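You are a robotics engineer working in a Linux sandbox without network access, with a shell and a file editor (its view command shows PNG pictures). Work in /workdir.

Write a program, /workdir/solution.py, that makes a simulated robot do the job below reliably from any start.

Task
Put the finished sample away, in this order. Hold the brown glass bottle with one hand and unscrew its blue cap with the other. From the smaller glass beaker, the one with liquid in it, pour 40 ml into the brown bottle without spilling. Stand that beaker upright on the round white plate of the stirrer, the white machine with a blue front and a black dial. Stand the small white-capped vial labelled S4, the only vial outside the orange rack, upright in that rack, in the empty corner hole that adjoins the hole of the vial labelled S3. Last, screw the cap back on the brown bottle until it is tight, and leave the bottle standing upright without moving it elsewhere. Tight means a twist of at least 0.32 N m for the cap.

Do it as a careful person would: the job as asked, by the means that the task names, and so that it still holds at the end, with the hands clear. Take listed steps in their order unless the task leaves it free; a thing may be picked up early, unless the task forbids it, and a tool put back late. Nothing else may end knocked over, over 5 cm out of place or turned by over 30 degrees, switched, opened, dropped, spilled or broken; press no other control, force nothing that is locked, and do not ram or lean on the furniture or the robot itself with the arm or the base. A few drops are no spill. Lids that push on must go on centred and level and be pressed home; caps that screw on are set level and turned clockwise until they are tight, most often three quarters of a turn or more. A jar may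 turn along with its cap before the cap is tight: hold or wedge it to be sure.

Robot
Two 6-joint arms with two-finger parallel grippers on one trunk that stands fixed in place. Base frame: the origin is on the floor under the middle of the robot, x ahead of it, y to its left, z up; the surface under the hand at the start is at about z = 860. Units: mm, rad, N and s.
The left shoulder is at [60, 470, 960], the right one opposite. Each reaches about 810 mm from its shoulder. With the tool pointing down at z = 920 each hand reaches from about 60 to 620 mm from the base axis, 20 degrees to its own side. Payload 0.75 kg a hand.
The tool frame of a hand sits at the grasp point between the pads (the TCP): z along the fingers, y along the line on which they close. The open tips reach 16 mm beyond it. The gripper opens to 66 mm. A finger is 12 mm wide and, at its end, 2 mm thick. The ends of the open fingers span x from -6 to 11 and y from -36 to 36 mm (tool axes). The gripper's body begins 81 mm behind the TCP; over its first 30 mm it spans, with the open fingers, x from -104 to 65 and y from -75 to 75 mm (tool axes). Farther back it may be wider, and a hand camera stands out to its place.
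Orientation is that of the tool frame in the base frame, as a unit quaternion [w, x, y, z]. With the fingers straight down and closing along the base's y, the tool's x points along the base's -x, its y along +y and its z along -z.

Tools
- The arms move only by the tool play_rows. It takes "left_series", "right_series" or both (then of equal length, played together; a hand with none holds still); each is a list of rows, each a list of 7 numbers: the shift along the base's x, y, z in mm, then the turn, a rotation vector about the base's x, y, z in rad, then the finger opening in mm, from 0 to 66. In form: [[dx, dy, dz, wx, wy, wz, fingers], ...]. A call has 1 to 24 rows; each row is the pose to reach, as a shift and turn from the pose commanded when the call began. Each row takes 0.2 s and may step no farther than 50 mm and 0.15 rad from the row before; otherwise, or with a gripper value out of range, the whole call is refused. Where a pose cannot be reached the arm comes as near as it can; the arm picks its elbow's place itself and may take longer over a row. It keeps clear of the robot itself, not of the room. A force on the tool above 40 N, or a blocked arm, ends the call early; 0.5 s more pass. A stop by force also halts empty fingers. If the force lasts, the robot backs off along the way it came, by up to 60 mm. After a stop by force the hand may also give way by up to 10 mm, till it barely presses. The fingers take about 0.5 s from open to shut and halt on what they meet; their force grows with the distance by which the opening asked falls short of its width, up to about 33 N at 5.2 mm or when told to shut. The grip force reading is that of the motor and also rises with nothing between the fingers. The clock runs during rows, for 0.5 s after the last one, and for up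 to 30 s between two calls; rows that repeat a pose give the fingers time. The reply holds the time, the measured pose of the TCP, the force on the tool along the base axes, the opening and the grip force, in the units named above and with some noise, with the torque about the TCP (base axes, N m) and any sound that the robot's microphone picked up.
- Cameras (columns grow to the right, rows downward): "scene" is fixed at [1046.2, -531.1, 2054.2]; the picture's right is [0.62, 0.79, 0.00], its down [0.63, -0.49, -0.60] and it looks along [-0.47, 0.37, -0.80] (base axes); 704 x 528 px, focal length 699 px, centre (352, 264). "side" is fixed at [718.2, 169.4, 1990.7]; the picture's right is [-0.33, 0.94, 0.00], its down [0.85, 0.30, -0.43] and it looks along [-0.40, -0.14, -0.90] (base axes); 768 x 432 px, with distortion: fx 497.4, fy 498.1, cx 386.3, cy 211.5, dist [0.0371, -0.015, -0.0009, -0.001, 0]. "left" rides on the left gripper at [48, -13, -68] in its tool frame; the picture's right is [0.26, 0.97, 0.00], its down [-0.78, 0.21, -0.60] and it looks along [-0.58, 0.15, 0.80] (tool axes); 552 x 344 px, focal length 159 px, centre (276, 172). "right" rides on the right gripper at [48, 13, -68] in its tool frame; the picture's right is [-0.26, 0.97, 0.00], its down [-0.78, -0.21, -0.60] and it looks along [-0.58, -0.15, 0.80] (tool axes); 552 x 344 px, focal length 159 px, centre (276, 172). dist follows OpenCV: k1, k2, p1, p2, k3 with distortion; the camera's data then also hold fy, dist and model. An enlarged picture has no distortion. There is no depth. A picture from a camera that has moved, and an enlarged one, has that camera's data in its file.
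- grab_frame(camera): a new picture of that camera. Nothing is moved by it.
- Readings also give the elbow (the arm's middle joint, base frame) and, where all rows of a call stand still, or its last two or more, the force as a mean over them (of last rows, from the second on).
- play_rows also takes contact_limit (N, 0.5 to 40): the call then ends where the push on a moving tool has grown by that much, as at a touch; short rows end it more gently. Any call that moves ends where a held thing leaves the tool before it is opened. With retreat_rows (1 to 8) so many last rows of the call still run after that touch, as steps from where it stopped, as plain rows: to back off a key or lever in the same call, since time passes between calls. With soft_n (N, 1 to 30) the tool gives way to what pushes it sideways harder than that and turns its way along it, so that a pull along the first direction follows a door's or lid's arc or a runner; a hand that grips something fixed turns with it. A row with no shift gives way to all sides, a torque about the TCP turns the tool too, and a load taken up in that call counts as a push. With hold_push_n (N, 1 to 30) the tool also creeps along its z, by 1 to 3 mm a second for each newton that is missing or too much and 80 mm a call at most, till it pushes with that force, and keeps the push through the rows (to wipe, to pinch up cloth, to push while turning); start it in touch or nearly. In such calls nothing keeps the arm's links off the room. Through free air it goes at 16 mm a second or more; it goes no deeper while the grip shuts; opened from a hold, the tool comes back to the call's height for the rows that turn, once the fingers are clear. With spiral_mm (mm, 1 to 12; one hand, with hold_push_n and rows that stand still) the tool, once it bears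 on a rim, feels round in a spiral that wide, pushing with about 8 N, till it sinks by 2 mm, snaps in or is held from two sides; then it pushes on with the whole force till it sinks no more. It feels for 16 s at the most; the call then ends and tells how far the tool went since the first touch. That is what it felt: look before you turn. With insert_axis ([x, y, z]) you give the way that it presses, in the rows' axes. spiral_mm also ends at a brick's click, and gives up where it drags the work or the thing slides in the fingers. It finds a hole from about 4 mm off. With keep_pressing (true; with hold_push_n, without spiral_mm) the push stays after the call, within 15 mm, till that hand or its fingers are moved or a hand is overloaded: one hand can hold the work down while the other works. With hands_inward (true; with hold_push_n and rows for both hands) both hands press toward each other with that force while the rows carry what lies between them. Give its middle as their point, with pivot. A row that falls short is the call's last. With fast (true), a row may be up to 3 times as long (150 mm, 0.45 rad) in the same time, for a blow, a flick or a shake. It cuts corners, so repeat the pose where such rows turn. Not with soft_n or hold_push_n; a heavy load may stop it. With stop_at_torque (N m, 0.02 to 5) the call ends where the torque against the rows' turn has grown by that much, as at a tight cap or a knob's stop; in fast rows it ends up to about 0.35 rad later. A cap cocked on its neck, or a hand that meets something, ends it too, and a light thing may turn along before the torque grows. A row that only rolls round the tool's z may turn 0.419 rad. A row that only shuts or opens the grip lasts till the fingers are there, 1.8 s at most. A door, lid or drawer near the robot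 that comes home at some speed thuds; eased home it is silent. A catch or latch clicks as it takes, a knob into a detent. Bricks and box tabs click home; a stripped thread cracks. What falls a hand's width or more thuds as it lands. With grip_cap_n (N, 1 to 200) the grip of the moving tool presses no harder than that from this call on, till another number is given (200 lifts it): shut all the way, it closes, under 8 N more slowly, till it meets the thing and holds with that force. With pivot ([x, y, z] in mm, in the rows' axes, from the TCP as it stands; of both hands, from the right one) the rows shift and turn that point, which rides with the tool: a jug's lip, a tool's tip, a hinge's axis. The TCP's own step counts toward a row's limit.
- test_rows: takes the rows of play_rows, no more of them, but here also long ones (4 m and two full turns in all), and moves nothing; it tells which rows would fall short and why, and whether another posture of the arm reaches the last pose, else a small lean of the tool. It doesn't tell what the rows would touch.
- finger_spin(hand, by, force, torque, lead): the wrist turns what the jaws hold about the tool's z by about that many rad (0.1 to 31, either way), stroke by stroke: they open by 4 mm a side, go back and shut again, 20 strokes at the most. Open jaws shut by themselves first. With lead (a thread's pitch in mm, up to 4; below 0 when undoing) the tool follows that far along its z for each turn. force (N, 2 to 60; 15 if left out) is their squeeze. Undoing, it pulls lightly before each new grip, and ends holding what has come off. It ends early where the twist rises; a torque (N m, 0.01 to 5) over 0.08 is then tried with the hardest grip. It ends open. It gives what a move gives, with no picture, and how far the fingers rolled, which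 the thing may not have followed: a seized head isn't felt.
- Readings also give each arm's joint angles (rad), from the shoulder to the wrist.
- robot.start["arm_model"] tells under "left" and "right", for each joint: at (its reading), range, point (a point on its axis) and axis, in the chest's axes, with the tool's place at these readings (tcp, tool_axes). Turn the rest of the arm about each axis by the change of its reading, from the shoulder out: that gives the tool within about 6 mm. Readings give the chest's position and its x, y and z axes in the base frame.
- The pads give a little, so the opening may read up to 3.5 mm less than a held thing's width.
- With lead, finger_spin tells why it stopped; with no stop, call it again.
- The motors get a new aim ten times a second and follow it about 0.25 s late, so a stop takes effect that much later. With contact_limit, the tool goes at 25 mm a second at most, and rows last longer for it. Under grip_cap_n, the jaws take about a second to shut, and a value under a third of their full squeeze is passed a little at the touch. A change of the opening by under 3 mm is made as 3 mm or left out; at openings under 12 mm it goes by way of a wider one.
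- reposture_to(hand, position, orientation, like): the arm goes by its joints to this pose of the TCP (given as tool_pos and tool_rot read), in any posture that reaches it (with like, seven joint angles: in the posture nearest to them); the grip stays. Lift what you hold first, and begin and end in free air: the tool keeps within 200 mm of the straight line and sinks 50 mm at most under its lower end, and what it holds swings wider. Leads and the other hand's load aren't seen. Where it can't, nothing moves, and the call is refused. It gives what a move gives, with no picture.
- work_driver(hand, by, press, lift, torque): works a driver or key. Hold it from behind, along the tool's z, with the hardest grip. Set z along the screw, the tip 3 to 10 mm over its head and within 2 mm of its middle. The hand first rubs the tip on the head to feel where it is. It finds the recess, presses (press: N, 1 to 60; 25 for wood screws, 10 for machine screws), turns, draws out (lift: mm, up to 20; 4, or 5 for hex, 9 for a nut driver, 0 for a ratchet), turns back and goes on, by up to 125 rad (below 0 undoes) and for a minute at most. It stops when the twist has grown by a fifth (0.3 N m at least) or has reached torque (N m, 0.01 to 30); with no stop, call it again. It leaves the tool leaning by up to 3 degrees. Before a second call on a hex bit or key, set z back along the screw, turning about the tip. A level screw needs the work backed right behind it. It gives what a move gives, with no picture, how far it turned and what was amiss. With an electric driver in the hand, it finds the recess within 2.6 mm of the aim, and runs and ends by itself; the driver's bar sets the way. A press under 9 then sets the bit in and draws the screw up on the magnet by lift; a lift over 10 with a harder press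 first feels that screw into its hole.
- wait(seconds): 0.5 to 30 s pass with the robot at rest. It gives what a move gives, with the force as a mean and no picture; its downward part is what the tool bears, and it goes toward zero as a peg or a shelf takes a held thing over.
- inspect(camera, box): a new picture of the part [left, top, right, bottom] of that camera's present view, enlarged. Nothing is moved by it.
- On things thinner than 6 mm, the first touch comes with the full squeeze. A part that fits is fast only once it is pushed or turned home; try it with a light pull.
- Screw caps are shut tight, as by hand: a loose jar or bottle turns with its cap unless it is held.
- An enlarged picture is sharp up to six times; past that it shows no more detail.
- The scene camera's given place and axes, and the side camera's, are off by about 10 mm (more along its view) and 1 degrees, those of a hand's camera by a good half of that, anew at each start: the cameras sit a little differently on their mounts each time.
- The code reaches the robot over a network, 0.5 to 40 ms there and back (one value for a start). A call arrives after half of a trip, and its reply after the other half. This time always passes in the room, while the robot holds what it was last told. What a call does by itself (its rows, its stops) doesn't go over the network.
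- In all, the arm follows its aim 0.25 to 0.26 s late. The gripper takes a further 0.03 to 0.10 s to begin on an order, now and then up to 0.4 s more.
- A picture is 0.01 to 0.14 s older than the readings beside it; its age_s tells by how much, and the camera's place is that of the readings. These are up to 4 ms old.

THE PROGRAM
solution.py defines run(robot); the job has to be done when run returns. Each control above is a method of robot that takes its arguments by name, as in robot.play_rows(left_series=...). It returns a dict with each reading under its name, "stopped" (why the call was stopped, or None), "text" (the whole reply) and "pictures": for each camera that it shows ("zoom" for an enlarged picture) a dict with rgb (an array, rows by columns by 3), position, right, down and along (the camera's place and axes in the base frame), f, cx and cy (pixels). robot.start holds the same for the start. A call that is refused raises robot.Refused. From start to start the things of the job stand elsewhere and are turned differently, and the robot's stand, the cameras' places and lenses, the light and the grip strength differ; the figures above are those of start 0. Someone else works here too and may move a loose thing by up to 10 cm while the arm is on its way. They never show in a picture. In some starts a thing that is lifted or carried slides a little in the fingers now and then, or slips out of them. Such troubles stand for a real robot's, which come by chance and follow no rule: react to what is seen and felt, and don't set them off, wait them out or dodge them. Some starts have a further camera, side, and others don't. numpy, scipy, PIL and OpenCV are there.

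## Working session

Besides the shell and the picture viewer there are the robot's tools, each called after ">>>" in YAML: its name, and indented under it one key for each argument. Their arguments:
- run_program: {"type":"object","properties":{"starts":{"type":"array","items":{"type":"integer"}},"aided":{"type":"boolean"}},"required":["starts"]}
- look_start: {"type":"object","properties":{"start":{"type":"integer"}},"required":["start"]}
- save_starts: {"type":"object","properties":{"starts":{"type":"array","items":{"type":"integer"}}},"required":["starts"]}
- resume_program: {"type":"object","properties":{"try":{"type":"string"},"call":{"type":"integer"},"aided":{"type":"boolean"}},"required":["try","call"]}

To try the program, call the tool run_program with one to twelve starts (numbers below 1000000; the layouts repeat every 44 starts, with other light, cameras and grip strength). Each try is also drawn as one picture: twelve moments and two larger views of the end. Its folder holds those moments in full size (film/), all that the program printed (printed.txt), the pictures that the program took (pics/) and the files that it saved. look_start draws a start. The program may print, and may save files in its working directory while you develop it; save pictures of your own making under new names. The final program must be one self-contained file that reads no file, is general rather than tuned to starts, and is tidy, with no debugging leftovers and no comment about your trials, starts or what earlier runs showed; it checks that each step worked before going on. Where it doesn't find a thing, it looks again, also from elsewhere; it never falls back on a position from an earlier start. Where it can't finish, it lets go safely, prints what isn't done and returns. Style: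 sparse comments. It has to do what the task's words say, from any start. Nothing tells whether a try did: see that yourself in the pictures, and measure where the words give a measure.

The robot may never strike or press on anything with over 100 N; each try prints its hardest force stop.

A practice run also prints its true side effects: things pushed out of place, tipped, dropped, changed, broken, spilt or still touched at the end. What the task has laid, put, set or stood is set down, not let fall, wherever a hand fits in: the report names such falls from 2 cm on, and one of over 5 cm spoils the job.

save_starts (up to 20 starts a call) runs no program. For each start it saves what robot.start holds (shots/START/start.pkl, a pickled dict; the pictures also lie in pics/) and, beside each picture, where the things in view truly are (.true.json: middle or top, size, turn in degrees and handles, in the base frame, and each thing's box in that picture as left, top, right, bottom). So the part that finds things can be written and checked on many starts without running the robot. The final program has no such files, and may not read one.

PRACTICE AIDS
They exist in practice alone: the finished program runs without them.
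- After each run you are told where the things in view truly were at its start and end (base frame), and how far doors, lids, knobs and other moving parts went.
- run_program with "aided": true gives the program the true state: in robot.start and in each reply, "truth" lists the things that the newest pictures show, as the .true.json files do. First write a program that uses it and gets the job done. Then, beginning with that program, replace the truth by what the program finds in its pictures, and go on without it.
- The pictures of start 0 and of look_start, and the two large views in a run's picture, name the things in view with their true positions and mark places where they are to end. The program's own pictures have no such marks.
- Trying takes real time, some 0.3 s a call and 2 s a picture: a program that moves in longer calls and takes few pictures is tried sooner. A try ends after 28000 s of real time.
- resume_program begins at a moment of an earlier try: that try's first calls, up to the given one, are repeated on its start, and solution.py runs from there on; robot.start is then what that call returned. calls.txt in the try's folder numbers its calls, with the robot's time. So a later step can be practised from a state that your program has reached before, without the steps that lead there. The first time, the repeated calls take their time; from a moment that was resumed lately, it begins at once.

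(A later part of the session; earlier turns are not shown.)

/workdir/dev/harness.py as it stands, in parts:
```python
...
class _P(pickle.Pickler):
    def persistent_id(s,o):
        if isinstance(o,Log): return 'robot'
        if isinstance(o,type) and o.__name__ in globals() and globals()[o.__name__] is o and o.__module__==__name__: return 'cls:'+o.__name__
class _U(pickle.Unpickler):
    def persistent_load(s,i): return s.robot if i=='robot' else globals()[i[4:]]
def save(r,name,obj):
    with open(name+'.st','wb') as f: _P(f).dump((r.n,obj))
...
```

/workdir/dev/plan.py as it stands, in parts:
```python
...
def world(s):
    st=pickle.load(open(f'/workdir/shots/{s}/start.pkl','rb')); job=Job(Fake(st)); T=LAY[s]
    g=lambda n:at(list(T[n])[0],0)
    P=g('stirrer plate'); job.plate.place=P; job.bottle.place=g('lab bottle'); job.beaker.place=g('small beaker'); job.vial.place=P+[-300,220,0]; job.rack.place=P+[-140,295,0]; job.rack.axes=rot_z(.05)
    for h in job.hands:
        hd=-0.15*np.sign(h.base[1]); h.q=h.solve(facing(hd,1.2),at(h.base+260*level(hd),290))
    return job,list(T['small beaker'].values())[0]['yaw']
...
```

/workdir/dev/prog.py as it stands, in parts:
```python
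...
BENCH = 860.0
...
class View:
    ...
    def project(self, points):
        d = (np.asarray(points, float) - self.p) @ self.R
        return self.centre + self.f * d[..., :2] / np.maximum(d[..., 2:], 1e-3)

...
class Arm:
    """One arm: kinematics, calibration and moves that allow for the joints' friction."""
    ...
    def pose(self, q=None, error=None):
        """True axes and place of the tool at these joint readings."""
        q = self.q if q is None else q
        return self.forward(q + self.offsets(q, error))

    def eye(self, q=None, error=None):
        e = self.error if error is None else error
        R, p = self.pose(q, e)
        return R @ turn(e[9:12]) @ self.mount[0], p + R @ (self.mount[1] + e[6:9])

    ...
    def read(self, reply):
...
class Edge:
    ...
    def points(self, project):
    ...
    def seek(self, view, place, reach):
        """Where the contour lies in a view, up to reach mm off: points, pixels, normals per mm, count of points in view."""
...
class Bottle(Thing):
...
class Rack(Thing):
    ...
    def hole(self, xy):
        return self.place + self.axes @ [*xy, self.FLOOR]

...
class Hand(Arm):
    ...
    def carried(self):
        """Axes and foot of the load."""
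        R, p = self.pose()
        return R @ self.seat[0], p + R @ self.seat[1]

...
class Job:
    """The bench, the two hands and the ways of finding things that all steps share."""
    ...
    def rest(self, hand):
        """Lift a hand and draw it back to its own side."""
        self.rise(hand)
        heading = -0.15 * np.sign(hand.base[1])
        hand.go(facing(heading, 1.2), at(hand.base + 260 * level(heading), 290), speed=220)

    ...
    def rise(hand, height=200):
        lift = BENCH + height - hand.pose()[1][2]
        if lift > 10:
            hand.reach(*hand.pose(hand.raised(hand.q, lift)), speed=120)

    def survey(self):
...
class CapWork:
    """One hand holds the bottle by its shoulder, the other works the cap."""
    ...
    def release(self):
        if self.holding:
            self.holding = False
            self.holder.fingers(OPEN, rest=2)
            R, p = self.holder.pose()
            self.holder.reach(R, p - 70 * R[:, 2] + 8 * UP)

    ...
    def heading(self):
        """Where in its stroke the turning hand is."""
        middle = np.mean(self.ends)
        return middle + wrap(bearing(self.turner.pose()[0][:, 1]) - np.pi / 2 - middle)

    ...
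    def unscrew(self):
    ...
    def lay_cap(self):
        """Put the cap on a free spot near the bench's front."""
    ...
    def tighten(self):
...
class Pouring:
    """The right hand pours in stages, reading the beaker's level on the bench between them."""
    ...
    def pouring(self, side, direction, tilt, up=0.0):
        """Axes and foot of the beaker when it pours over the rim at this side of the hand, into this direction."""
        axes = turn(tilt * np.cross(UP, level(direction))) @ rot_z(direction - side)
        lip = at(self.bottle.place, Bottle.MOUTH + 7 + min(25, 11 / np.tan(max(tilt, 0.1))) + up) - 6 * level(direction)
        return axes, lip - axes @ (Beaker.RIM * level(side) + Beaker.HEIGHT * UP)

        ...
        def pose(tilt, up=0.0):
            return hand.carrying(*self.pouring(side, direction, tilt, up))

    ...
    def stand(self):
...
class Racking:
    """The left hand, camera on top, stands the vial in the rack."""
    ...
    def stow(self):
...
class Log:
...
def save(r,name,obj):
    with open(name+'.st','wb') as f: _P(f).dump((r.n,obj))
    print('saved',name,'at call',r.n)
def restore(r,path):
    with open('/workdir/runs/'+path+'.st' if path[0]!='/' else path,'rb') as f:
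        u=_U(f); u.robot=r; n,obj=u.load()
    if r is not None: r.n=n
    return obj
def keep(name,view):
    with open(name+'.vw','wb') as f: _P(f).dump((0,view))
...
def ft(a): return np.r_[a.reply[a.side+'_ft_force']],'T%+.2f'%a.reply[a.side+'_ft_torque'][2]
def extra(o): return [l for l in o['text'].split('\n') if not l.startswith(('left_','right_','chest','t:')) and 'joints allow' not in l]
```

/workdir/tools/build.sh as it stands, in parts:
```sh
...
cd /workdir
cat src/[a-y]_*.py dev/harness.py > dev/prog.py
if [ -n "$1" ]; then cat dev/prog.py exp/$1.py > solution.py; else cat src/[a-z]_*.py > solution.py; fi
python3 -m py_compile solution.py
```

View /workdir/start0/pics/000_scene.png

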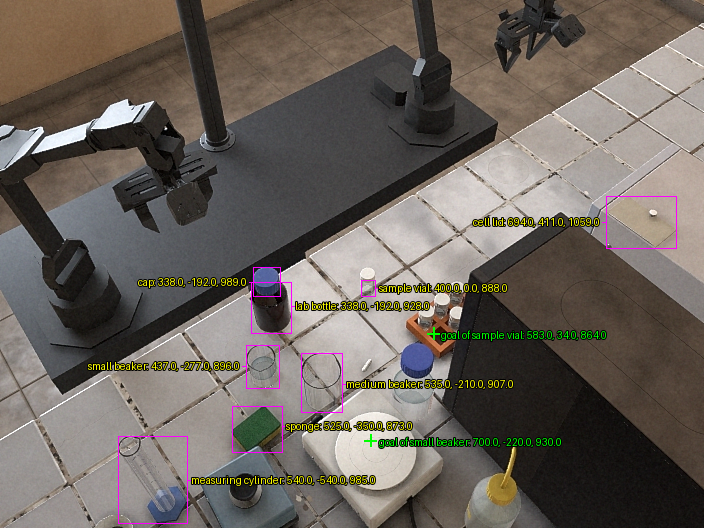

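```bash
cd /workdir; cat tools/tab2.py; python3 tools/tab2.py | head -60; cat exp/d1.py
```

```text
import json,glob,pickle,numpy as np
out={}
for s in range(44):
    T={}
    for f in glob.glob(f'/workdir/shots/{s}/**/*.true.json',recursive=True):
        d=json.load(open(f))
        for t in (d if isinstance(d,list) else d.get('things',d)):
            T.setdefault(t['name'],{})[tuple(np.round(t.get('centre',t.get('top',[0,0,0]))))]=t
    out[s]=T
    st=pickle.load(open(f'/workdir/shots/{s}/start.pkl','rb'))
    g=lambda n:[list(map(int,k[:2])) for k in T.get(n,{})]
    P=g('stirrer plate'); B=g('lab bottle'); K=g('small beaker'); H=g('vial rack back third hole')
    print(s,'P',P[0] if P else None,'dR',int(np.hypot(P[0][0]-60,P[0][1]+470)) if P else None,'B',B[0] if B else None,'K',K[0] if K else None,'H',H[0] if H else None,'cam',np.round(st['pictures']['scene']['position']).astype(int).tolist(),int(st['pictures']['scene']['f']),int(st['chest position'][2]))
pickle.dump(out,open('/workdir/dev/layouts.pkl','wb'))
0 P [700, -220] dR 687 B [338, -192] K [437, -277] H [583, 34] cam [1046, -531, 2054] 699 960
1 P [700, -120] dR 729 B [392, -81] K [436, -212] H [583, 134] cam [666, -389, 1796] 580 960
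2 P [700, -220] dR 687 B [403, -85] K [438, -301] H [583, 34] cam [232, 574, 1835] 725 960
3 P [650, -220] dR 640 B [377, -133] K [330, -295] H [533, 34] cam [-6, -924, 1746] 725 960
4 P [700, -120] dR 729 B [412, -63] K [386, -207] H [583, 134] cam [459, -725, 1690] 655 960
5 P [650, -270] dR 622 B [329, -216] K [371, -355] H [533, -16] cam [-284, -394, 1567] 669 960
6 P [700, -220] dR 687 B [439, -91] K [441, -309] H [583, 34] cam [295, 617, 1796] 725 960
7 P [650, -270] dR 622 B [352, -205] K [368, -353] H [533, -16] cam [634, -617, 1716] 566 960
8 P [700, -170] dR 706 B [344, -157] K [407, -262] H [583, 84] cam [713, -587, 1646] 619 960
9 P [700, -120] dR 729 B [362, -53] K [412, -175] H [583, 134] cam [799, -365, 1764] 510 959
10 P [700, -170] dR 706 B [316, -110] K [415, -247] H [583, 84] cam [1112, -457, 2016] 687 960
11 P [700, -120] dR 729 B [425, -2] K [435, -213] H [583, 134] cam [196, -606, 1766] 724 959
12 P [700, -120] dR 729 B [349, -109] K [377, -206] H [583, 134] cam [1067, -398, 1631] 545 960
13 P [700, -120] dR 729 B [439, 2] K [418, -193] H [583, 134] cam [1174, -382, 1588] 609 960
14 P [700, -120] dR 729 B [358, 28] K [430, -183] H [583, 134] cam [533, -742, 2137] 725 960
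15 P [700, -120] dR 729 B [361, -63] K [419, -216] H None cam [466, 635, 1821] 725 959
16 P [700, -120] dR 729 B [376, -5] K [378, -202] H [583, 134] cam [-104, -579, 1585] 721 959
17 P [700, -270] dR 670 B [346, -135] K [371, -326] H [583, -16] cam [492, -528, 1858] 511 960
18 P [700, -120] dR 729 B [424, 16] K [365, -187] H [583, 134] cam [365, -744, 1969] 725 960
19 P [700, -120] dR 729 B [332, -63] K [394, -194] H [583, 134] cam [80, 618, 1783] 592 959
20 P [700, -220] dR 687 B [397, -78] K [399, -312] H [583, 34] cam [868, -585, 2102] 660 960
21 P [700, -220] dR 687 B [439, -117] K [444, -301] H [583, 34] cam [749, -438, 1798] 469 960
22 P [650, -220] dR 640 B [350, -111] K [328, -305] H [533, 34] cam [214, -704, 1556] 607 960
23 P [650, -220] dR 640 B [311, -98] K [339, -278] H [533, 34] cam [806, -407, 1780] 490 960
24 P [700, -120] dR 729 B [365, -113] K [418, -211] H [583, 134] cam [578, -526, 1708] 708 959
25 P [650, -220] dR 640 B [313, -176] K [393, -296] H [533, 34] cam [-376, -361, 2033] 725 960
26 P [700, -220] dR 687 B [399, -188] K [426, -277] H [583, 34] cam [499, -697, 2111] 725 960
27 P [700, -120] dR 729 B [353, -22] K [419, -181] H [583, 134] cam [576, -731, 1645] 689 960
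28 P [650, -220] dR 640 B [319, -211] K [350, -299] H [533, 34] cam [812, -433, 1754] 501 960
29 P [700, -220] dR 687 B [429, -120] K [412, -286] H [583, 34] cam [294, 628, 1803] 725 960
30 P [700, -220] dR 687 B [413, -125] K [382, -310] H [583, 34] cam [1210, -729, 1727] 725 959
31 P [700, -220] dR 687 B [471, -73] K [437, -286] H [583, 34] cam [328, -561, 1720] 571 960
32 P [700, -170] dR 706 B [409, -59] K [377, -263] H [583, 84] cam [467, -582, 1832] 725 960
33 P [700, -120] dR 729 B [367, -64] K [418, -192] H [583, 134] cam [571, -752, 1626] 725 959
34 P [700, -120] dR 729 B [393, -78] K [416, -184] H [583, 134] cam [868, -209, 1813] 495 959
35 P [650, -270] dR 622 B [369, -206] K [320, -325] H [533, -16] cam [600, -552, 1788] 672 960
36 P [650, -220] dR 640 B [342, -143] K [313, -295] H [533, 34] cam [925, -452, 1645] 502 960
37 P [700, -220] dR 687 B [348, -92] K [436, -285] H [583, 34] cam [289, 651, 1828] 725 959
38 P [700, -170] dR 706 B [388, -103] K [435, -264] H [583, 84] cam [593, -584, 1683] 556 960
39 P [700, -120] dR 729 B [394, -67] K [380, -207] H [583, 134] cam [1056, -494, 1603] 575 959
40 P [700, -120] dR 729 B [393, -50] K [373, -190] H [583, 134] cam [769, -372, 1768] 502 960
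41 P [700, -220] dR 687 B [372, -98] K [406, -291] H [583, 34] cam [880, -366, 1789] 483 960
42 P [700, -120] dR 729 B [352, -61] K [422, -186] H [583, 134] cam [837, -408, 1706] 508 959
43 P [750, -220] dR 733 B [413, -87] K [429, -295] H [633, 34] cam [663, -490, 1822] 575 959
STOPS=[(340, 330, 270, 0.0, 1.95, 0.0), (330, 190, 250, 0.2, 1.65, 1.3), (380, 150, 250, -0.2, 1.5, -1.4),
       (400, 60, 250, 0.0, 0.6, -2.6), (420, 0, 250, 0.3, 0.2, -1.9), (400, 100, 240, 0.0, 1.1, 0.0),
       (420, 20, 250, -0.3, 0.4, 1.9), (400,-100,250,0.15,0.7,2.9), (470,80,240,0.15,0.85,2.9), (380, 250, 250, 0.2, 0.9, 2.6), (330,420,230,0.1,1.1,2.8)]
def run(robot):
    r=Log(robot); L,Rt=Arm(r,'left'),Arm(r,'right'); b=Bench(r,(L,Rt)); D={}
    for a in (L,Rt): a.swing(b.parking(a),speed=220)
    D['parked']=(L.q.copy(),Rt.q.copy())
    b.draw(); D['overview']=b.overview; D['cal']=[]
    for arm in (Rt,L):
        side = 1 if arm.side == 'left' else -1; ok=[]
        for x, y, height, heading, pitch, roll in STOPS:
            p = at((x, side * y), height)
            q = arm.solve(facing(bearing(p - arm.base) + side * heading, pitch, side * roll), p)
            if q is None: ok.append('x'); continue
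            arm.swing(q, speed=220, rest=1); v=arm.look(); D['cal'].append((arm.side,v))
            good=b.register(arm,v,55 if sum(s[0] is arm for s in b.sightings)<3 else 25)
            if good: b.adjust()
            ok.append(len(b.sightings[-1][2]) if good else '-')
        print(arm.side,*ok); arm.swing(b.parking(arm),speed=220)
    r.grab_frame(camera='scene'); T=D['truth']=dict(r.truth); D['start']={k:v for k,v in r.start.items() if k!='pictures'}
    D['pics']={k:v for k,v in r.start['pictures'].items()}
    save(r,'cal',(b,L,Rt))
    B=at(T['lab bottle']['centre'],0); K=at(T['small beaker']['centre'],0); P=T['stirrer plate'].get('top',T['stirrer plate'].get('centre'))
    H=at((P[0]-117,P[1]+254),0); V=at((P[0]-300,P[1]+220),0); D['B'],D['K'],D['H'],D['V'],D['P']=B,K,H,V,at(P,0)
    D['ks']=b.zoom(at(K,35),55); D['k']=[]
    for h in (bearing(K-Rt.base)-.1,bearing(K-Rt.base)-.7):
        R=facing(h,.95); p=at(K,115)-55*level(h); Rt.swing(Rt.solve(R,p+[0,0,110])); Rt.line(R,p,rest=1); D['k'].append(Rt.look(at(K,35),55)); Rt.line(R,p+[0,0,110])
    for pitch in np.radians([90,80,70,60,50]):
        R=facing(bearing(B-Rt.base),pitch); q=Rt.solve(R,at(B,200))
        if q is not None: Rt.swing(q,rest=1); D['br']=Rt.look(at(B,120),55); break
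    Rt.swing(b.parking(Rt),speed=220)
    R=facing(bearing(B-L.base),0); p=at(B,135)-80*R[:,2]; L.swing(L.solve(R,p+[0,0,100])); L.line(R,p,rest=1); D['bl']=L.look(at(B,90),80); L.line(R,p+[0,0,110])
    R=facing(bearing(H-L.base)+.2,.8,np.pi); L.swing(L.solve(R,at(H,200)-40*R[:,2]),rest=1); D['rack']=L.look(at(H+[-20,40,0],30),90)
    R=facing(bearing(V-L.base)+.5,.8,np.pi); L.swing(L.solve(R,at(V,200))); L.line(R,at(V,110),rest=1); D['vial']=L.look(at(V,60),45); D['label']=L.look(at(H+[-42,42,0],35),70)
    L.line(R,at(V,250))
    save(r,'data',(b,L,Rt,D))
```

```bash
cd /workdir; cat > src/z_run.py <<'EOF'


def run(robot):
    job = Job(robot)
    job.survey()
EOF
cat > dev/inst.py <<'EOF'


import inspect as _insp, traceback
G={}
def drawfit(v,edges,p,R=np.eye(3),reach=1.5,scale=1.0):
    im=cv2.resize(v.rgb,None,fx=scale,fy=scale,interpolation=cv2.INTER_CUBIC).copy(); place=lambda c:p+c@R.T
    def dots(uv,col,r):
        for q in uv*scale-.5:
            if abs(q).max()<5000: cv2.circle(im,(int(q[0]*16),int(q[1]*16)),r,col,-1,cv2.LINE_AA,4)
    for e in edges:
        dots(v.project(place(e.points(lambda c:v.project(place(c))))),(255,0,0),12)
        dots(e.seek(v,place,reach)[1],(0,255,0),12)
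    return im
def say(*a):
    r=G['r']; print('[%d t%.0f]'%(r.n,r.last.get('t',0)),*a,flush=True)
def who(k=2,n=2): return '<'.join(f.function for f in _insp.stack()[k:k+n])
TN={'Bottle':('lab bottle',68),'Cap':('cap',13),'Beaker':('small beaker',36),'Vial':('sample vial',28),'Plate':('stirrer plate',70)}
def true_of(name):
    t=G['r'].truth.get(name)
    return None if t is None else np.array(t.get('centre',t.get('top')),float)
_fit=fit
def fit(views,edges,p,R=np.eye(3),*a,**k):
    out=_fit(views,edges,p,R,*a,**k)
    fr=_insp.stack()[1]; me=fr.frame.f_locals.get('self'); w=who(2,3); cl=type(me).__name__
    if cl=='CapWork': cl='Cap' if edges[0].signal is blueness else 'Bottle'
    if cl=='Pouring': cl='Beaker'
    if cl=='Racking': cl='Vial'
    e=''
    if cl in TN and true_of(TN[cl][0]) is not None: e='err %s'%(out[0]+out[1][:,2]*TN[cl][1]-true_of(TN[cl][0]))
    say('fit',cl,w,'sh',' '.join('%.2f'%s for s in out[2]),out[0]-[0,0,BENCH],'moved',out[0]-p,'tilt%.1f'%np.degrees(np.arccos(min(1,out[1][2,2]))),e)
    G['k']=G.get('k',0)+1; name='f%03d_%d_%s'%(G['r'].n,G['k'],cl)
    cv2.imwrite(name+'.jpg',drawfit(views[-1],edges,out[0],out[1])[...,::-1])
    if G.get('keep'):
        v=copy.copy(views[-1]); v.signals={}; v.fit=(p,R,out); keep(name,v)
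    return out
_play=Arm.play
def _p(self,aims,grip=None,**o):
    s=_play(self,aims,grip,**o)
    if s or extra(self.reply)[1:] or G.get('verbose'): say(self.side,who(3,4),'stop:',s,*ft(self),'w%.1f'%self.width,self.pose()[1]-[0,0,BENCH],extra(self.reply))
    return s
Arm.play=_p
def watch(cls,name,after):
    f=getattr(cls,name)
    def g(self,*a,**k):
        out=f(self,*a,**k); say(cls.__name__+'.'+name,after(self,out,*a)); return out
    setattr(cls,name,g)
def fmt(*a): return ' '.join('%.2f'%x if isinstance(x,(float,np.floating)) else str(x) for x in a)
def light(job):
    for v in [job.bench.given,job.bench.overview]+[s[1] for s in job.bench.sightings]: v.signals.clear()
    for s in job.bench.sightings: s[1].rgb=s[1].rgb[:1,:1].copy()
EOF
cat > exp/f1.py <<'EOF'
watch(Hand,'shut',lambda s,o,*a:fmt(s.side,a[0],s.width,s.pose()[1]-[0,0,BENCH]))
watch(Hand,'sink',lambda s,o,*a:fmt(o,*ft(s),s.carried()[1]-[0,0,BENCH]))
watch(CapWork,'stroke',lambda s,o,*a:fmt(a[0],s.heading(),*ft(s.turner),s.turner.pose()[1]-[0,0,BENCH],o))
watch(CapWork,'plan_strokes',lambda s,o,*a:fmt(o[1],*o[2]))
watch(Beaker,'content',lambda s,o,*a:fmt(o))
watch(Pouring,'plan_pour',lambda s,o,*a:fmt(*o,'spout',s.spout))
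watch(Pouring,'tip',lambda s,o,*a:fmt(*np.degrees(a[2:]),np.degrees(o)))
watch(Pouring,'measure',lambda s,o,*a:fmt(o))
watch(Racking,'choose_hole',lambda s,o,*a:fmt(s.hole,s.rack.hole(s.hole)))
watch(Bench,'calibrate',lambda s,o,*a:fmt(sum(x[0] is a[0] for x in s.sightings)))
RESUME=None
def run(robot):
    r=G['r']=Log(robot); G['keep']=True
    if RESUME: k0,(job,caps,pouring,racking)=restore(r,RESUME)
    else: k0=0; job=Job(r); caps,pouring,racking=CapWork(job),Pouring(job),Racking(job)
    def s_survey():
        job.survey(); say(*[fmt(t.name,t.place) for t in job.things])
    def s_open(): caps.unscrew(); caps.lay_cap()
    def s_stand(): pouring.stand(); job.rest(job.right)
    def s_vial(): caps.release(); job.rise(job.left); racking.stow(); job.rest(job.left)
    def s_tight(): caps.tighten(); caps.release(); job.rest(job.right); job.rest(job.left)
    steps=[s_survey,s_open,pouring.pour,s_stand,s_vial,caps.refit,s_tight]
    for k,step in list(enumerate(steps))[k0:]:
        say('=====',step.__name__)
        try: step()
        except Exception as e: traceback.print_exc(file=sys.stdout); return
        light(job); save(r,'s%d'%(k+1),(k+1,(job,caps,pouring,racking)))
EOF
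sed -i 's#cat src/\[a-y\]_\*.py dev/harness.py > dev/prog.py#cat src/[a-y]_*.py dev/harness.py > dev/prog.py#; s#cat dev/prog.py exp/$1.py#cat dev/prog.py dev/inst.py exp/$1.py#' tools/build.sh; cat tools/build.sh; tools/build.sh f1
```

```text
#!/bin/bash
# build.sh [exp]: with an experiment file -> dev build; without -> final build
cd /workdir
cat src/[a-y]_*.py dev/harness.py > dev/prog.py
if [ -n "$1" ]; then cat dev/prog.py dev/inst.py exp/$1.py > solution.py; else cat src/[a-z]_*.py > solution.py; fi
python3 -m py_compile solution.py
```

>>> run_program:
  starts: [0,5,12]
  aided: true

```text
start 0: the program crashed; ended at 101 s after 54 calls; force stops 0; side effects: none; picture: runs/021_start0/film.png
truly, at the start (base frame, mm): lab bottle middle [338.0, -192.0, 928.0], turned -178.0 degrees; small beaker middle [437.0, -277.0, 896.0], turned 143.0 degrees; stirrer plate top [700.0, -220.0, 930.0], turned -90.0 degrees; sample vial middle [400.0, 0.0, 888.0], turned -90.0 degrees; vial rack back third hole top [583.0, 34.0, 864.0], turned -87.0 degrees; cap middle [338.0, -192.0, 989.0], turned -178.0 degrees; fluorescence detector zero key middle [601.0, 540.0, 992.0], slid to -0.0 (shut 0.0, open 1.0); fluorescence detector ex key middle [600.0, 560.0, 999.0], slid to -0.0 (shut 0.0, open 1.0); fluorescence detector digit two key middle [599.0, 594.0, 999.0], slid to -0.0 (shut 0.0, open 1.0); fluorescence detector read key middle [601.0, 540.0, 961.0], slid to -0.0 (shut 0.0, open 1.0); fluorescence detector ok key middle [600.0, 568.0, 953.0], slid to -0.0 (shut 0.0, open 1.0); medium beaker middle [535.0, -210.0, 907.0], turned -70.0 degrees; sponge middle [525.0, -350.0, 873.0]; cell lid middle [694.0, 411.0, 1059.0], turned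 to -0.0 degrees (shut 0.0, open 120.0); measuring cylinder middle [540.0, -540.0, 985.0], turned -90.0 degrees; glass syringe middle [537.0, 274.0, 865.0], turned 86.0 degrees
truly, at the end (base frame, mm): lab bottle middle [338.0, -192.0, 928.0], turned -178.0 degrees; small beaker middle [437.0, -277.0, 896.0], turned 143.0 degrees; stirrer plate top [700.0, -220.0, 930.0], turned -90.0 degrees; sample vial middle [400.0, 0.0, 888.0], turned -90.0 degrees; vial rack back third hole top [583.0, 34.0, 864.0], turned -87.0 degrees; cap middle [338.0, -192.0, 989.0], turned -178.0 degrees; measuring cylinder middle [540.0, -540.0, 985.0], turned -90.0 degrees; fluorescence detector zero key middle [601.0, 540.0, 992.0], slid to -0.0 (shut 0.0, open 1.0); fluorescence detector ex key middle [600.0, 560.0, 999.0], slid to -0.0 (shut 0.0, open 1.0); sponge middle [525.0, -350.0, 873.0]; fluorescence detector read key middle [601.0, 540.0, 961.0], slid to -0.0 (shut 0.0, open 1.0); fluorescence detector digit two key middle [599.0, 594.0, 999.0], slid to -0.0 (shut 0.0, open 1.0); mixer cup middle [630.0, -430.0, 951.0], slid to -0.0 (shut 0.0, open 4.0); fluorescence detector ok key middle [600.0, 568.0, 953.0], slid to -0.0 (shut 0.0, open 1.0); cell lid middle [694.0, 411.0, 1059.0], turned to -0.0 degrees (shut 0.0, open 120.0); glass syringe middle [537.0, 274.0, 865.0], turned 86.0 degrees
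truly, parts that move: fluorescence detector zero key slides from 0 (shut) to 1 (open) mm: -0 at the start, -0 to -0 on the way, -0 at the end; fluorescence detector ex key slides from 0 (shut) to 1 (open) mm: -0 at the start, -0 to -0 on the way, -0 at the end; fluorescence detector digit two key slides from 0 (shut) to 1 (open) mm: -0 at the start, -0 to -0 on the way, -0 at the end; fluorescence detector read key slides from 0 (shut) to 1 (open) mm: -0 at the start, -0 to -0 on the way, -0 at the end; fluorescence detector ok key slides from 0 (shut) to 1 (open) mm: -0 at the start, -0 to -0 on the way, -0 at the end; cell lid turns from 0 (shut) to 120 (open) degrees: -0 at the start, -0 to -0 on the way, -0 at the end; stirrer dial turns from 0 (shut) to 180 (open) degrees: 0 at the start, 0 to 0 on the way, 0 at the end; mixer cup slides from 0 (shut) to 4 (open) mm: -0 at the start, -0 to -0 on the way, -0 at the end
[0 t0] ===== s_survey
[31 t49] Bench.calibrate 11
[54 t101] Bench.calibrate 9
[54 t101] brown bottle [ 333. -192.  860.] blue cap None small beaker [ 432. -276.  860.] vial S4 [394.5   0.  860. ] orange rack [555.  75. 860.] stirrer's plate [ 693. -219.  860.]
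Traceback (most recent call last):
  File "solution.py", line 1730, in run
    light(job); save(r,'s%d'%(k+1),(k+1,(job,caps,pouring,racking)))
                ~~~~^^^^^^^^^^^^^^^^^^^^^^^^^^^^^^^^^^^^^^^^^^^^^^^^
  File "solution.py", line 1639, in save
    with open(name+'.st','wb') as f: _P(f).dump((r.n,obj))
                                     ~~~~~~~~~~^^^^^^^^^^^
_pickle.PicklingError: Can't pickle <function darkness at 0x7f5a7c772200>: import of module '<run_path>' failed

start 5: the program crashed; ended at 102 s after 54 calls; force stops 0; side effects: none; picture: runs/021_start5/film.png
truly, at the start (base frame, mm): lab bottle middle [329.0, -216.0, 928.0], turned 31.0 degrees; small beaker middle [371.0, -355.0, 896.0], turned -53.0 degrees; stirrer plate top [650.0, -270.0, 930.0], turned -90.0 degrees; sample vial middle [350.0, -50.0, 888.0], turned -90.0 degrees; vial rack back third hole top [533.0, -16.0, 864.0], turned -87.0 degrees; cap middle [329.0, -216.0, 989.0], turned 31.0 degrees; fluorescence detector ex key middle [550.0, 510.0, 999.0], slid to -0.0 (shut 0.0, open 1.0); fluorescence detector digit three key middle [550.0, 527.0, 999.0], slid to -0.0 (shut 0.0, open 1.0); fluorescence detector zero key middle [551.0, 490.0, 992.0], slid to -0.0 (shut 0.0, open 1.0); fluorescence detector digit two key middle [549.0, 544.0, 999.0], slid to -0.0 (shut 0.0, open 1.0); fluorescence detector em key middle [550.0, 510.0, 984.0], slid to -0.0 (shut 0.0, open 1.0); fluorescence detector digit one key middle [549.0, 560.0, 999.0], slid to -0.0 (shut 0.0, open 1.0); fluorescence detector digit six key middle [550.0, 527.0, 984.0], slid to -0.0 (shut 0.0, open 1.0); fluorescence detector digit five key middle [549.0, 544.0, 984.0], slid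 to -0.0 (shut 0.0, open 1.0); fluorescence detector digit four key middle [549.0, 560.0, 984.0], slid to -0.0 (shut 0.0, open 1.0); fluorescence detector ce key middle [550.0, 510.0, 968.0], slid to -0.0 (shut 0.0, open 1.0)
truly, at the end (base frame, mm): lab bottle middle [329.0, -216.0, 928.0], turned 31.0 degrees; small beaker middle [371.0, -355.0, 896.0], turned -53.0 degrees; stirrer plate top [650.0, -270.0, 930.0], turned -90.0 degrees; sample vial middle [350.0, -50.0, 888.0], turned -90.0 degrees; vial rack back third hole top [533.0, -16.0, 864.0], turned -87.0 degrees; cap middle [329.0, -216.0, 989.0], turned 31.0 degrees; fluorescence detector ex key middle [550.0, 510.0, 999.0], slid to -0.0 (shut 0.0, open 1.0); fluorescence detector zero key middle [551.0, 490.0, 992.0], slid to -0.0 (shut 0.0, open 1.0); fluorescence detector digit three key middle [550.0, 527.0, 999.0], slid to -0.0 (shut 0.0, open 1.0); fluorescence detector em key middle [550.0, 510.0, 984.0], slid to -0.0 (shut 0.0, open 1.0); fluorescence detector digit two key middle [549.0, 544.0, 999.0], slid to -0.0 (shut 0.0, open 1.0); measuring cylinder middle [490.0, -590.0, 985.0], turned -90.0 degrees; fluorescence detector digit six key middle [550.0, 527.0, 984.0], slid to -0.0 (shut 0.0, open 1.0); fluorescence detector digit one key middle [549.0, 560.0, 999.0], slid to -0.0 (shut 0.0, open 1.0); fluorescence detector ce key middle [550.0, 510.0, 968.0], slid to -0.0 (shut 0.0, open 1.0); fluorescence detector digit five key middle [549.0, 544.0, 984.0], slid to -0.0 (shut 0.0, open 1.0)
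truly, parts that move: fluorescence detector ex key slides from 0 (shut) to 1 (open) mm: -0 at the start, -0 to -0 on the way, -0 at the end; fluorescence detector digit three key slides from 0 (shut) to 1 (open) mm: -0 at the start, -0 to -0 on the way, -0 at the end; fluorescence detector zero key slides from 0 (shut) to 1 (open) mm: -0 at the start, -0 to -0 on the way, -0 at the end; fluorescence detector digit two key slides from 0 (shut) to 1 (open) mm: -0 at the start, -0 to -0 on the way, -0 at the end; fluorescence detector em key slides from 0 (shut) to 1 (open) mm: -0 at the start, -0 to -0 on the way, -0 at the end; fluorescence detector digit one key slides from 0 (shut) to 1 (open) mm: -0 at the start, -0 to -0 on the way, -0 at the end; fluorescence detector digit six key slides from 0 (shut) to 1 (open) mm: -0 at the start, -0 to -0 on the way, -0 at the end; fluorescence detector digit five key slides from 0 (shut) to 1 (open) mm: -0 at the start, -0 to -0 on the way, -0 at the end
[0 t0] ===== s_survey
[31 t50] Bench.calibrate 11
[54 t102] Bench.calibrate 11
[54 t102] brown bottle [ 325.5 -220.5  860. ] blue cap None small beaker [ 367.5 -361.5  860. ] vial S4 [346.5 -54.  860. ] orange rack [510.   19.5 860. ] stirrer's plate [ 645.  -277.5  860. ]
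Traceback (most recent call last):
  File "solution.py", line 1730, in run
    light(job); save(r,'s%d'%(k+1),(k+1,(job,caps,pouring,racking)))
                ~~~~^^^^^^^^^^^^^^^^^^^^^^^^^^^^^^^^^^^^^^^^^^^^^^^^
  File "solution.py", line 1639, in save
    with open(name+'.st','wb') as f: _P(f).dump((r.n,obj))
                                     ~~~~~~~~~~^^^^^^^^^^^
_pickle.PicklingError: Can't pickle <function darkness at 0x7f863b42a200>: import of module '<run_path>' failed

start 12: the program crashed; ended at 100 s after 55 calls; force stops 0; side effects: none; picture: runs/021_start12/film.png
truly, at the start (base frame, mm): lab bottle middle [349.0, -109.0, 928.0], turned 161.0 degrees; small beaker middle [377.0, -206.0, 896.0], turned 101.0 degrees; stirrer plate top [700.0, -120.0, 930.0], turned -90.0 degrees; sample vial middle [400.0, 100.0, 888.0], turned -90.0 degrees; vial rack back third hole top [583.0, 134.0, 864.0], turned -87.0 degrees; measuring cylinder middle [540.0, -440.0, 985.0], turned -90.0 degrees; jar lid middle [535.0, -620.0, 929.0], turned -100.0 degrees; weighing dish middle [538.0, -535.0, 871.0], turned -90.0 degrees; fluorescence detector zero key middle [601.0, 641.0, 992.0], slid to -0.0 (shut 0.0, open 1.0); salt jar middle [535.0, -620.0, 896.0], turned -100.0 degrees; glass syringe middle [537.0, 374.0, 865.0], turned 86.0 degrees; cap middle [349.0, -109.0, 989.0], turned 161.0 degrees; fluorescence detector read key middle [601.0, 641.0, 961.0], slid to -0.0 (shut 0.0, open 1.0); cell lid middle [694.0, 511.0, 1059.0], turned to -0.0 degrees (shut 0.0, open 120.0); bottle cap middle [560.0, -735.0, 983.0], turned -80.0 degrees; mixer cup middle [630.0, -330.0, 951.0], slid to -0.0 (shut 0.0, open 4.0)
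truly, at the end (base frame, mm): lab bottle middle [349.0, -109.0, 928.0], turned 161.0 degrees; small beaker middle [377.0, -206.0, 896.0], turned 101.0 degrees; stirrer plate top [700.0, -120.0, 930.0], turned -90.0 degrees; sample vial middle [400.0, 100.0, 888.0], turned -90.0 degrees; vial rack back third hole top [583.0, 134.0, 864.0], turned -87.0 degrees; measuring cylinder middle [540.0, -440.0, 985.0], turned -90.0 degrees; cap middle [349.0, -109.0, 989.0], turned 161.0 degrees; jar lid middle [535.0, -620.0, 929.0], turned -100.0 degrees; glass syringe middle [537.0, 374.0, 865.0], turned 86.0 degrees; weighing dish middle [538.0, -535.0, 871.0], turned -90.0 degrees; syringe plunger middle [531.0, 296.0, 865.0], slid to -0.0 (shut 0.0, open 60.0); fluorescence detector zero key middle [601.0, 641.0, 992.0], slid to -0.0 (shut 0.0, open 1.0); mixer cup middle [630.0, -330.0, 951.0], slid to -0.0 (shut 0.0, open 4.0); vial cap middle [537.0, 216.0, 918.0], turned -100.0 degrees; sealed reference cell middle [608.0, 389.0, 891.0], turned -94.0 degrees; sponge middle [525.0, -250.0, 873.0]
truly, parts that move: fluorescence detector zero key slides from 0 (shut) to 1 (open) mm: -0 at the start, -0 to -0 on the way, -0 at the end; fluorescence detector read key slides from 0 (shut) to 1 (open) mm: -0 at the start, -0 to -0 on the way, -0 at the end; cell lid turns from 0 (shut) to 120 (open) degrees: -0 at the start, -0 to -0 on the way, -0 at the end; mixer cup slides from 0 (shut) to 4 (open) mm: -0 at the start, -0 to -0 on the way, -0 at the end; stirrer dial turns from 0 (shut) to 180 (open) degrees: 0 at the start, 0 to 0 on the way, 0 at the end; spare eject button slides from 0 (shut) to 2 (open) mm: -0 at the start, -0 to -0 on the way, -0 at the end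; syringe plunger slides from 0 (shut) to 60 (open) mm: -0 at the start, -0 to -0 on the way, -0 at the end; spare computer power button slides from 0 (shut) to 2 (open) mm: -0 at the start, -0 to -0 on the way, -0 at the end
[0 t0] ===== s_survey
[32 t48] Bench.calibrate 10
[55 t100] Bench.calibrate 9
[55 t100] brown bottle [ 346.5 -103.5  860. ] blue cap None small beaker [ 375.  -199.5  860. ] vial S4 [394.5 106.5 860. ] orange rack [553.5 181.5 860. ] stirrer's plate [ 694.5 -111.   860. ]
Traceback (most recent call last):
  File "solution.py", line 1730, in run
    light(job); save(r,'s%d'%(k+1),(k+1,(job,caps,pouring,racking)))
                ~~~~^^^^^^^^^^^^^^^^^^^^^^^^^^^^^^^^^^^^^^^^^^^^^^^^
  File "solution.py", line 1639, in save
    with open(name+'.st','wb') as f: _P(f).dump((r.n,obj))
                                     ~~~~~~~~~~^^^^^^^^^^^
_pickle.PicklingError: Can't pickle <function darkness at 0x7f6a35752200>: import of module '<run_path>' failed
```

```bash
cd /workdir; python3 - <<'EOF'
s=open('dev/harness.py').read()
s=s.replace("if isinstance(o,type) and o.__name__","if isinstance(o,(type,type(save))) and o.__name__")
open('dev/harness.py','w').write(s)
EOF
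tools/build.sh f1
```

```text
(no output)
```

>>> run_program:
  starts: [0,12]
  aided: true

```text
start 0: the program crashed; ended at 101 s after 55 calls; force stops 0; side effects: none; picture: runs/022_start0/film.png
truly, at the start (base frame, mm): lab bottle middle [338.0, -192.0, 928.0], turned -178.0 degrees; small beaker middle [437.0, -277.0, 896.0], turned 143.0 degrees; stirrer plate top [700.0, -220.0, 930.0], turned -90.0 degrees; sample vial middle [400.0, 0.0, 888.0], turned -90.0 degrees; vial rack back third hole top [583.0, 34.0, 864.0], turned -87.0 degrees; cap middle [338.0, -192.0, 989.0], turned -178.0 degrees; fluorescence detector zero key middle [601.0, 540.0, 992.0], slid to -0.0 (shut 0.0, open 1.0); fluorescence detector ex key middle [600.0, 560.0, 999.0], slid to -0.0 (shut 0.0, open 1.0); fluorescence detector digit two key middle [599.0, 594.0, 999.0], slid to -0.0 (shut 0.0, open 1.0); fluorescence detector read key middle [601.0, 540.0, 961.0], slid to -0.0 (shut 0.0, open 1.0); fluorescence detector ok key middle [600.0, 568.0, 953.0], slid to -0.0 (shut 0.0, open 1.0); medium beaker middle [535.0, -210.0, 907.0], turned -70.0 degrees; sponge middle [525.0, -350.0, 873.0]; cell lid middle [694.0, 411.0, 1059.0], turned to -0.0 degrees (shut 0.0, open 120.0); measuring cylinder middle [540.0, -540.0, 985.0], turned -90.0 degrees; glass syringe middle [537.0, 274.0, 865.0], turned 86.0 degrees
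truly, at the end (base frame, mm): lab bottle middle [338.0, -192.0, 928.0], turned -178.0 degrees; small beaker middle [437.0, -277.0, 896.0], turned 143.0 degrees; stirrer plate top [700.0, -220.0, 930.0], turned -90.0 degrees; sample vial middle [400.0, 0.0, 888.0], turned -90.0 degrees; vial rack back third hole top [583.0, 34.0, 864.0], turned -87.0 degrees; cap middle [338.0, -192.0, 989.0], turned -178.0 degrees; measuring cylinder middle [540.0, -540.0, 985.0], turned -90.0 degrees; fluorescence detector zero key middle [601.0, 540.0, 992.0], slid to -0.0 (shut 0.0, open 1.0); fluorescence detector ex key middle [600.0, 560.0, 999.0], slid to -0.0 (shut 0.0, open 1.0); sponge middle [525.0, -350.0, 873.0]; fluorescence detector read key middle [601.0, 540.0, 961.0], slid to -0.0 (shut 0.0, open 1.0); fluorescence detector digit two key middle [599.0, 594.0, 999.0], slid to -0.0 (shut 0.0, open 1.0); mixer cup middle [630.0, -430.0, 951.0], slid to -0.0 (shut 0.0, open 4.0); fluorescence detector ok key middle [600.0, 568.0, 953.0], slid to -0.0 (shut 0.0, open 1.0); cell lid middle [694.0, 411.0, 1059.0], turned to -0.0 degrees (shut 0.0, open 120.0); medium beaker middle [535.0, -210.0, 907.0], turned -70.0 degrees
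truly, parts that move: fluorescence detector zero key slides from 0 (shut) to 1 (open) mm: -0 at the start, -0 to -0 on the way, -0 at the end; fluorescence detector ex key slides from 0 (shut) to 1 (open) mm: -0 at the start, -0 to -0 on the way, -0 at the end; fluorescence detector digit two key slides from 0 (shut) to 1 (open) mm: -0 at the start, -0 to -0 on the way, -0 at the end; fluorescence detector read key slides from 0 (shut) to 1 (open) mm: -0 at the start, -0 to -0 on the way, -0 at the end; fluorescence detector ok key slides from 0 (shut) to 1 (open) mm: -0 at the start, -0 to -0 on the way, -0 at the end; cell lid turns from 0 (shut) to 120 (open) degrees: -0 at the start, -0 to -0 on the way, -0 at the end; stirrer dial turns from 0 (shut) to 180 (open) degrees: 0 at the start, 0 to 0 on the way, 0 at the end; mixer cup slides from 0 (shut) to 4 (open) mm: -0 at the start, -0 to -0 on the way, -0 at the end
[0 t0] ===== s_survey
[31 t48] Bench.calibrate 11
[55 t101] Bench.calibrate 9
[55 t101] brown bottle [ 333.  -193.5  860. ] blue cap None small beaker [ 432.  -277.5  860. ] vial S4 [394.5  -1.5 860. ] orange rack [555.   73.5 860. ] stirrer's plate [ 691.5 -222.   860. ]
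Traceback (most recent call last):
  File "solution.py", line 1730, in run
    light(job); save(r,'s%d'%(k+1),(k+1,(job,caps,pouring,racking)))
                ~~~~^^^^^^^^^^^^^^^^^^^^^^^^^^^^^^^^^^^^^^^^^^^^^^^^
  File "solution.py", line 1639, in save
    with open(name+'.st','wb') as f: _P(f).dump((r.n,obj))
                                     ~~~~~~~~~~^^^^^^^^^^^
_pickle.PicklingError: Can't pickle <function Bottle.<lambda> at 0x7fdaf707f240>: import of module '<run_path>' failed

start 12: the program crashed; ended at 100 s after 55 calls; force stops 0; side effects: none; picture: runs/022_start12/film.png
truly, at the start (base frame, mm): lab bottle middle [349.0, -109.0, 928.0], turned 161.0 degrees; small beaker middle [377.0, -206.0, 896.0], turned 101.0 degrees; stirrer plate top [700.0, -120.0, 930.0], turned -90.0 degrees; sample vial middle [400.0, 100.0, 888.0], turned -90.0 degrees; vial rack back third hole top [583.0, 134.0, 864.0], turned -87.0 degrees; measuring cylinder middle [540.0, -440.0, 985.0], turned -90.0 degrees; jar lid middle [535.0, -620.0, 929.0], turned -100.0 degrees; weighing dish middle [538.0, -535.0, 871.0], turned -90.0 degrees; fluorescence detector zero key middle [601.0, 641.0, 992.0], slid to -0.0 (shut 0.0, open 1.0); salt jar middle [535.0, -620.0, 896.0], turned -100.0 degrees; glass syringe middle [537.0, 374.0, 865.0], turned 86.0 degrees; cap middle [349.0, -109.0, 989.0], turned 161.0 degrees; fluorescence detector read key middle [601.0, 641.0, 961.0], slid to -0.0 (shut 0.0, open 1.0); cell lid middle [694.0, 511.0, 1059.0], turned to -0.0 degrees (shut 0.0, open 120.0); bottle cap middle [560.0, -735.0, 983.0], turned -80.0 degrees; mixer cup middle [630.0, -330.0, 951.0], slid to -0.0 (shut 0.0, open 4.0)
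truly, at the end (base frame, mm): lab bottle middle [349.0, -109.0, 928.0], turned 161.0 degrees; small beaker middle [377.0, -206.0, 896.0], turned 101.0 degrees; stirrer plate top [700.0, -120.0, 930.0], turned -90.0 degrees; sample vial middle [400.0, 100.0, 888.0], turned -90.0 degrees; vial rack back third hole top [583.0, 134.0, 864.0], turned -87.0 degrees; measuring cylinder middle [540.0, -440.0, 985.0], turned -90.0 degrees; cap middle [349.0, -109.0, 989.0], turned 161.0 degrees; jar lid middle [535.0, -620.0, 929.0], turned -100.0 degrees; glass syringe middle [537.0, 374.0, 865.0], turned 86.0 degrees; weighing dish middle [538.0, -535.0, 871.0], turned -90.0 degrees; syringe plunger middle [531.0, 296.0, 865.0], slid to -0.0 (shut 0.0, open 60.0); mixer cup middle [630.0, -330.0, 951.0], slid to -0.0 (shut 0.0, open 4.0); fluorescence detector zero key middle [601.0, 641.0, 992.0], slid to -0.0 (shut 0.0, open 1.0); vial cap middle [537.0, 216.0, 918.0], turned -100.0 degrees; sealed reference cell middle [608.0, 389.0, 891.0], turned -94.0 degrees; sponge middle [525.0, -250.0, 873.0]
truly, parts that move: fluorescence detector zero key slides from 0 (shut) to 1 (open) mm: -0 at the start, -0 to -0 on the way, -0 at the end; fluorescence detector read key slides from 0 (shut) to 1 (open) mm: -0 at the start, -0 to -0 on the way, -0 at the end; cell lid turns from 0 (shut) to 120 (open) degrees: -0 at the start, -0 to -0 on the way, -0 at the end; mixer cup slides from 0 (shut) to 4 (open) mm: -0 at the start, -0 to -0 on the way, -0 at the end; stirrer dial turns from 0 (shut) to 180 (open) degrees: 0 at the start, 0 to 0 on the way, 0 at the end; spare eject button slides from 0 (shut) to 2 (open) mm: -0 at the start, -0 to -0 on the way, -0 at the end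; syringe plunger slides from 0 (shut) to 60 (open) mm: -0 at the start, -0 to -0 on the way, -0 at the end; spare computer power button slides from 0 (shut) to 2 (open) mm: -0 at the start, -0 to -0 on the way, -0 at the end
[0 t0] ===== s_survey
[32 t48] Bench.calibrate 10
[55 t100] Bench.calibrate 9
[55 t100] brown bottle [ 346.5 -103.5  860. ] blue cap None small beaker [ 375.  -199.5  860. ] vial S4 [394.5 106.5 860. ] orange rack [552.  181.5 860. ] stirrer's plate [ 696. -111.  860.]
Traceback (most recent call last):
  File "solution.py", line 1730, in run
    light(job); save(r,'s%d'%(k+1),(k+1,(job,caps,pouring,racking)))
                ~~~~^^^^^^^^^^^^^^^^^^^^^^^^^^^^^^^^^^^^^^^^^^^^^^^^
  File "solution.py", line 1639, in save
    with open(name+'.st','wb') as f: _P(f).dump((r.n,obj))
                                     ~~~~~~~~~~^^^^^^^^^^^
_pickle.PicklingError: Can't pickle <function Bottle.<lambda> at 0x7f8227a37240>: import of module '<run_path>' failed
```

```bash
cd /workdir; python3 - <<'EOF'
s=open('dev/harness.py').read()
s=s.replace("        if isinstance(o,Log): return 'robot'\n","        if isinstance(o,Log): return 'robot'\n        if isinstance(o,Edge):\n            for k,e in enumerate(Bottle.BODY+Bottle.NECK):\n                if o is e: return 'edg:%d'%k\n")
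s=s.replace("return s.robot if i=='robot' else globals()[i[4:]]","return s.robot if i=='robot' else (Bottle.BODY+Bottle.NECK)[int(i[4:])] if i[:3]=='edg' else globals()[i[4:]]")
open('dev/harness.py','w').write(s)
EOF
tools/build.sh f1; cd dev; python3 - <<'EOF'
from plan import *
job,_=world(0); r=Log.__new__(Log); r.n=0
job.robot=job.left.robot=job.right.robot=job.bench.robot=r
save(r,'/tmp/x',(job,CapWork(job)))
print(restore(None,'/tmp/x.st') if 0 else os.path.getsize('/tmp/x.st'))
EOF
```

```text
saved /tmp/x at call 0
24384504
```

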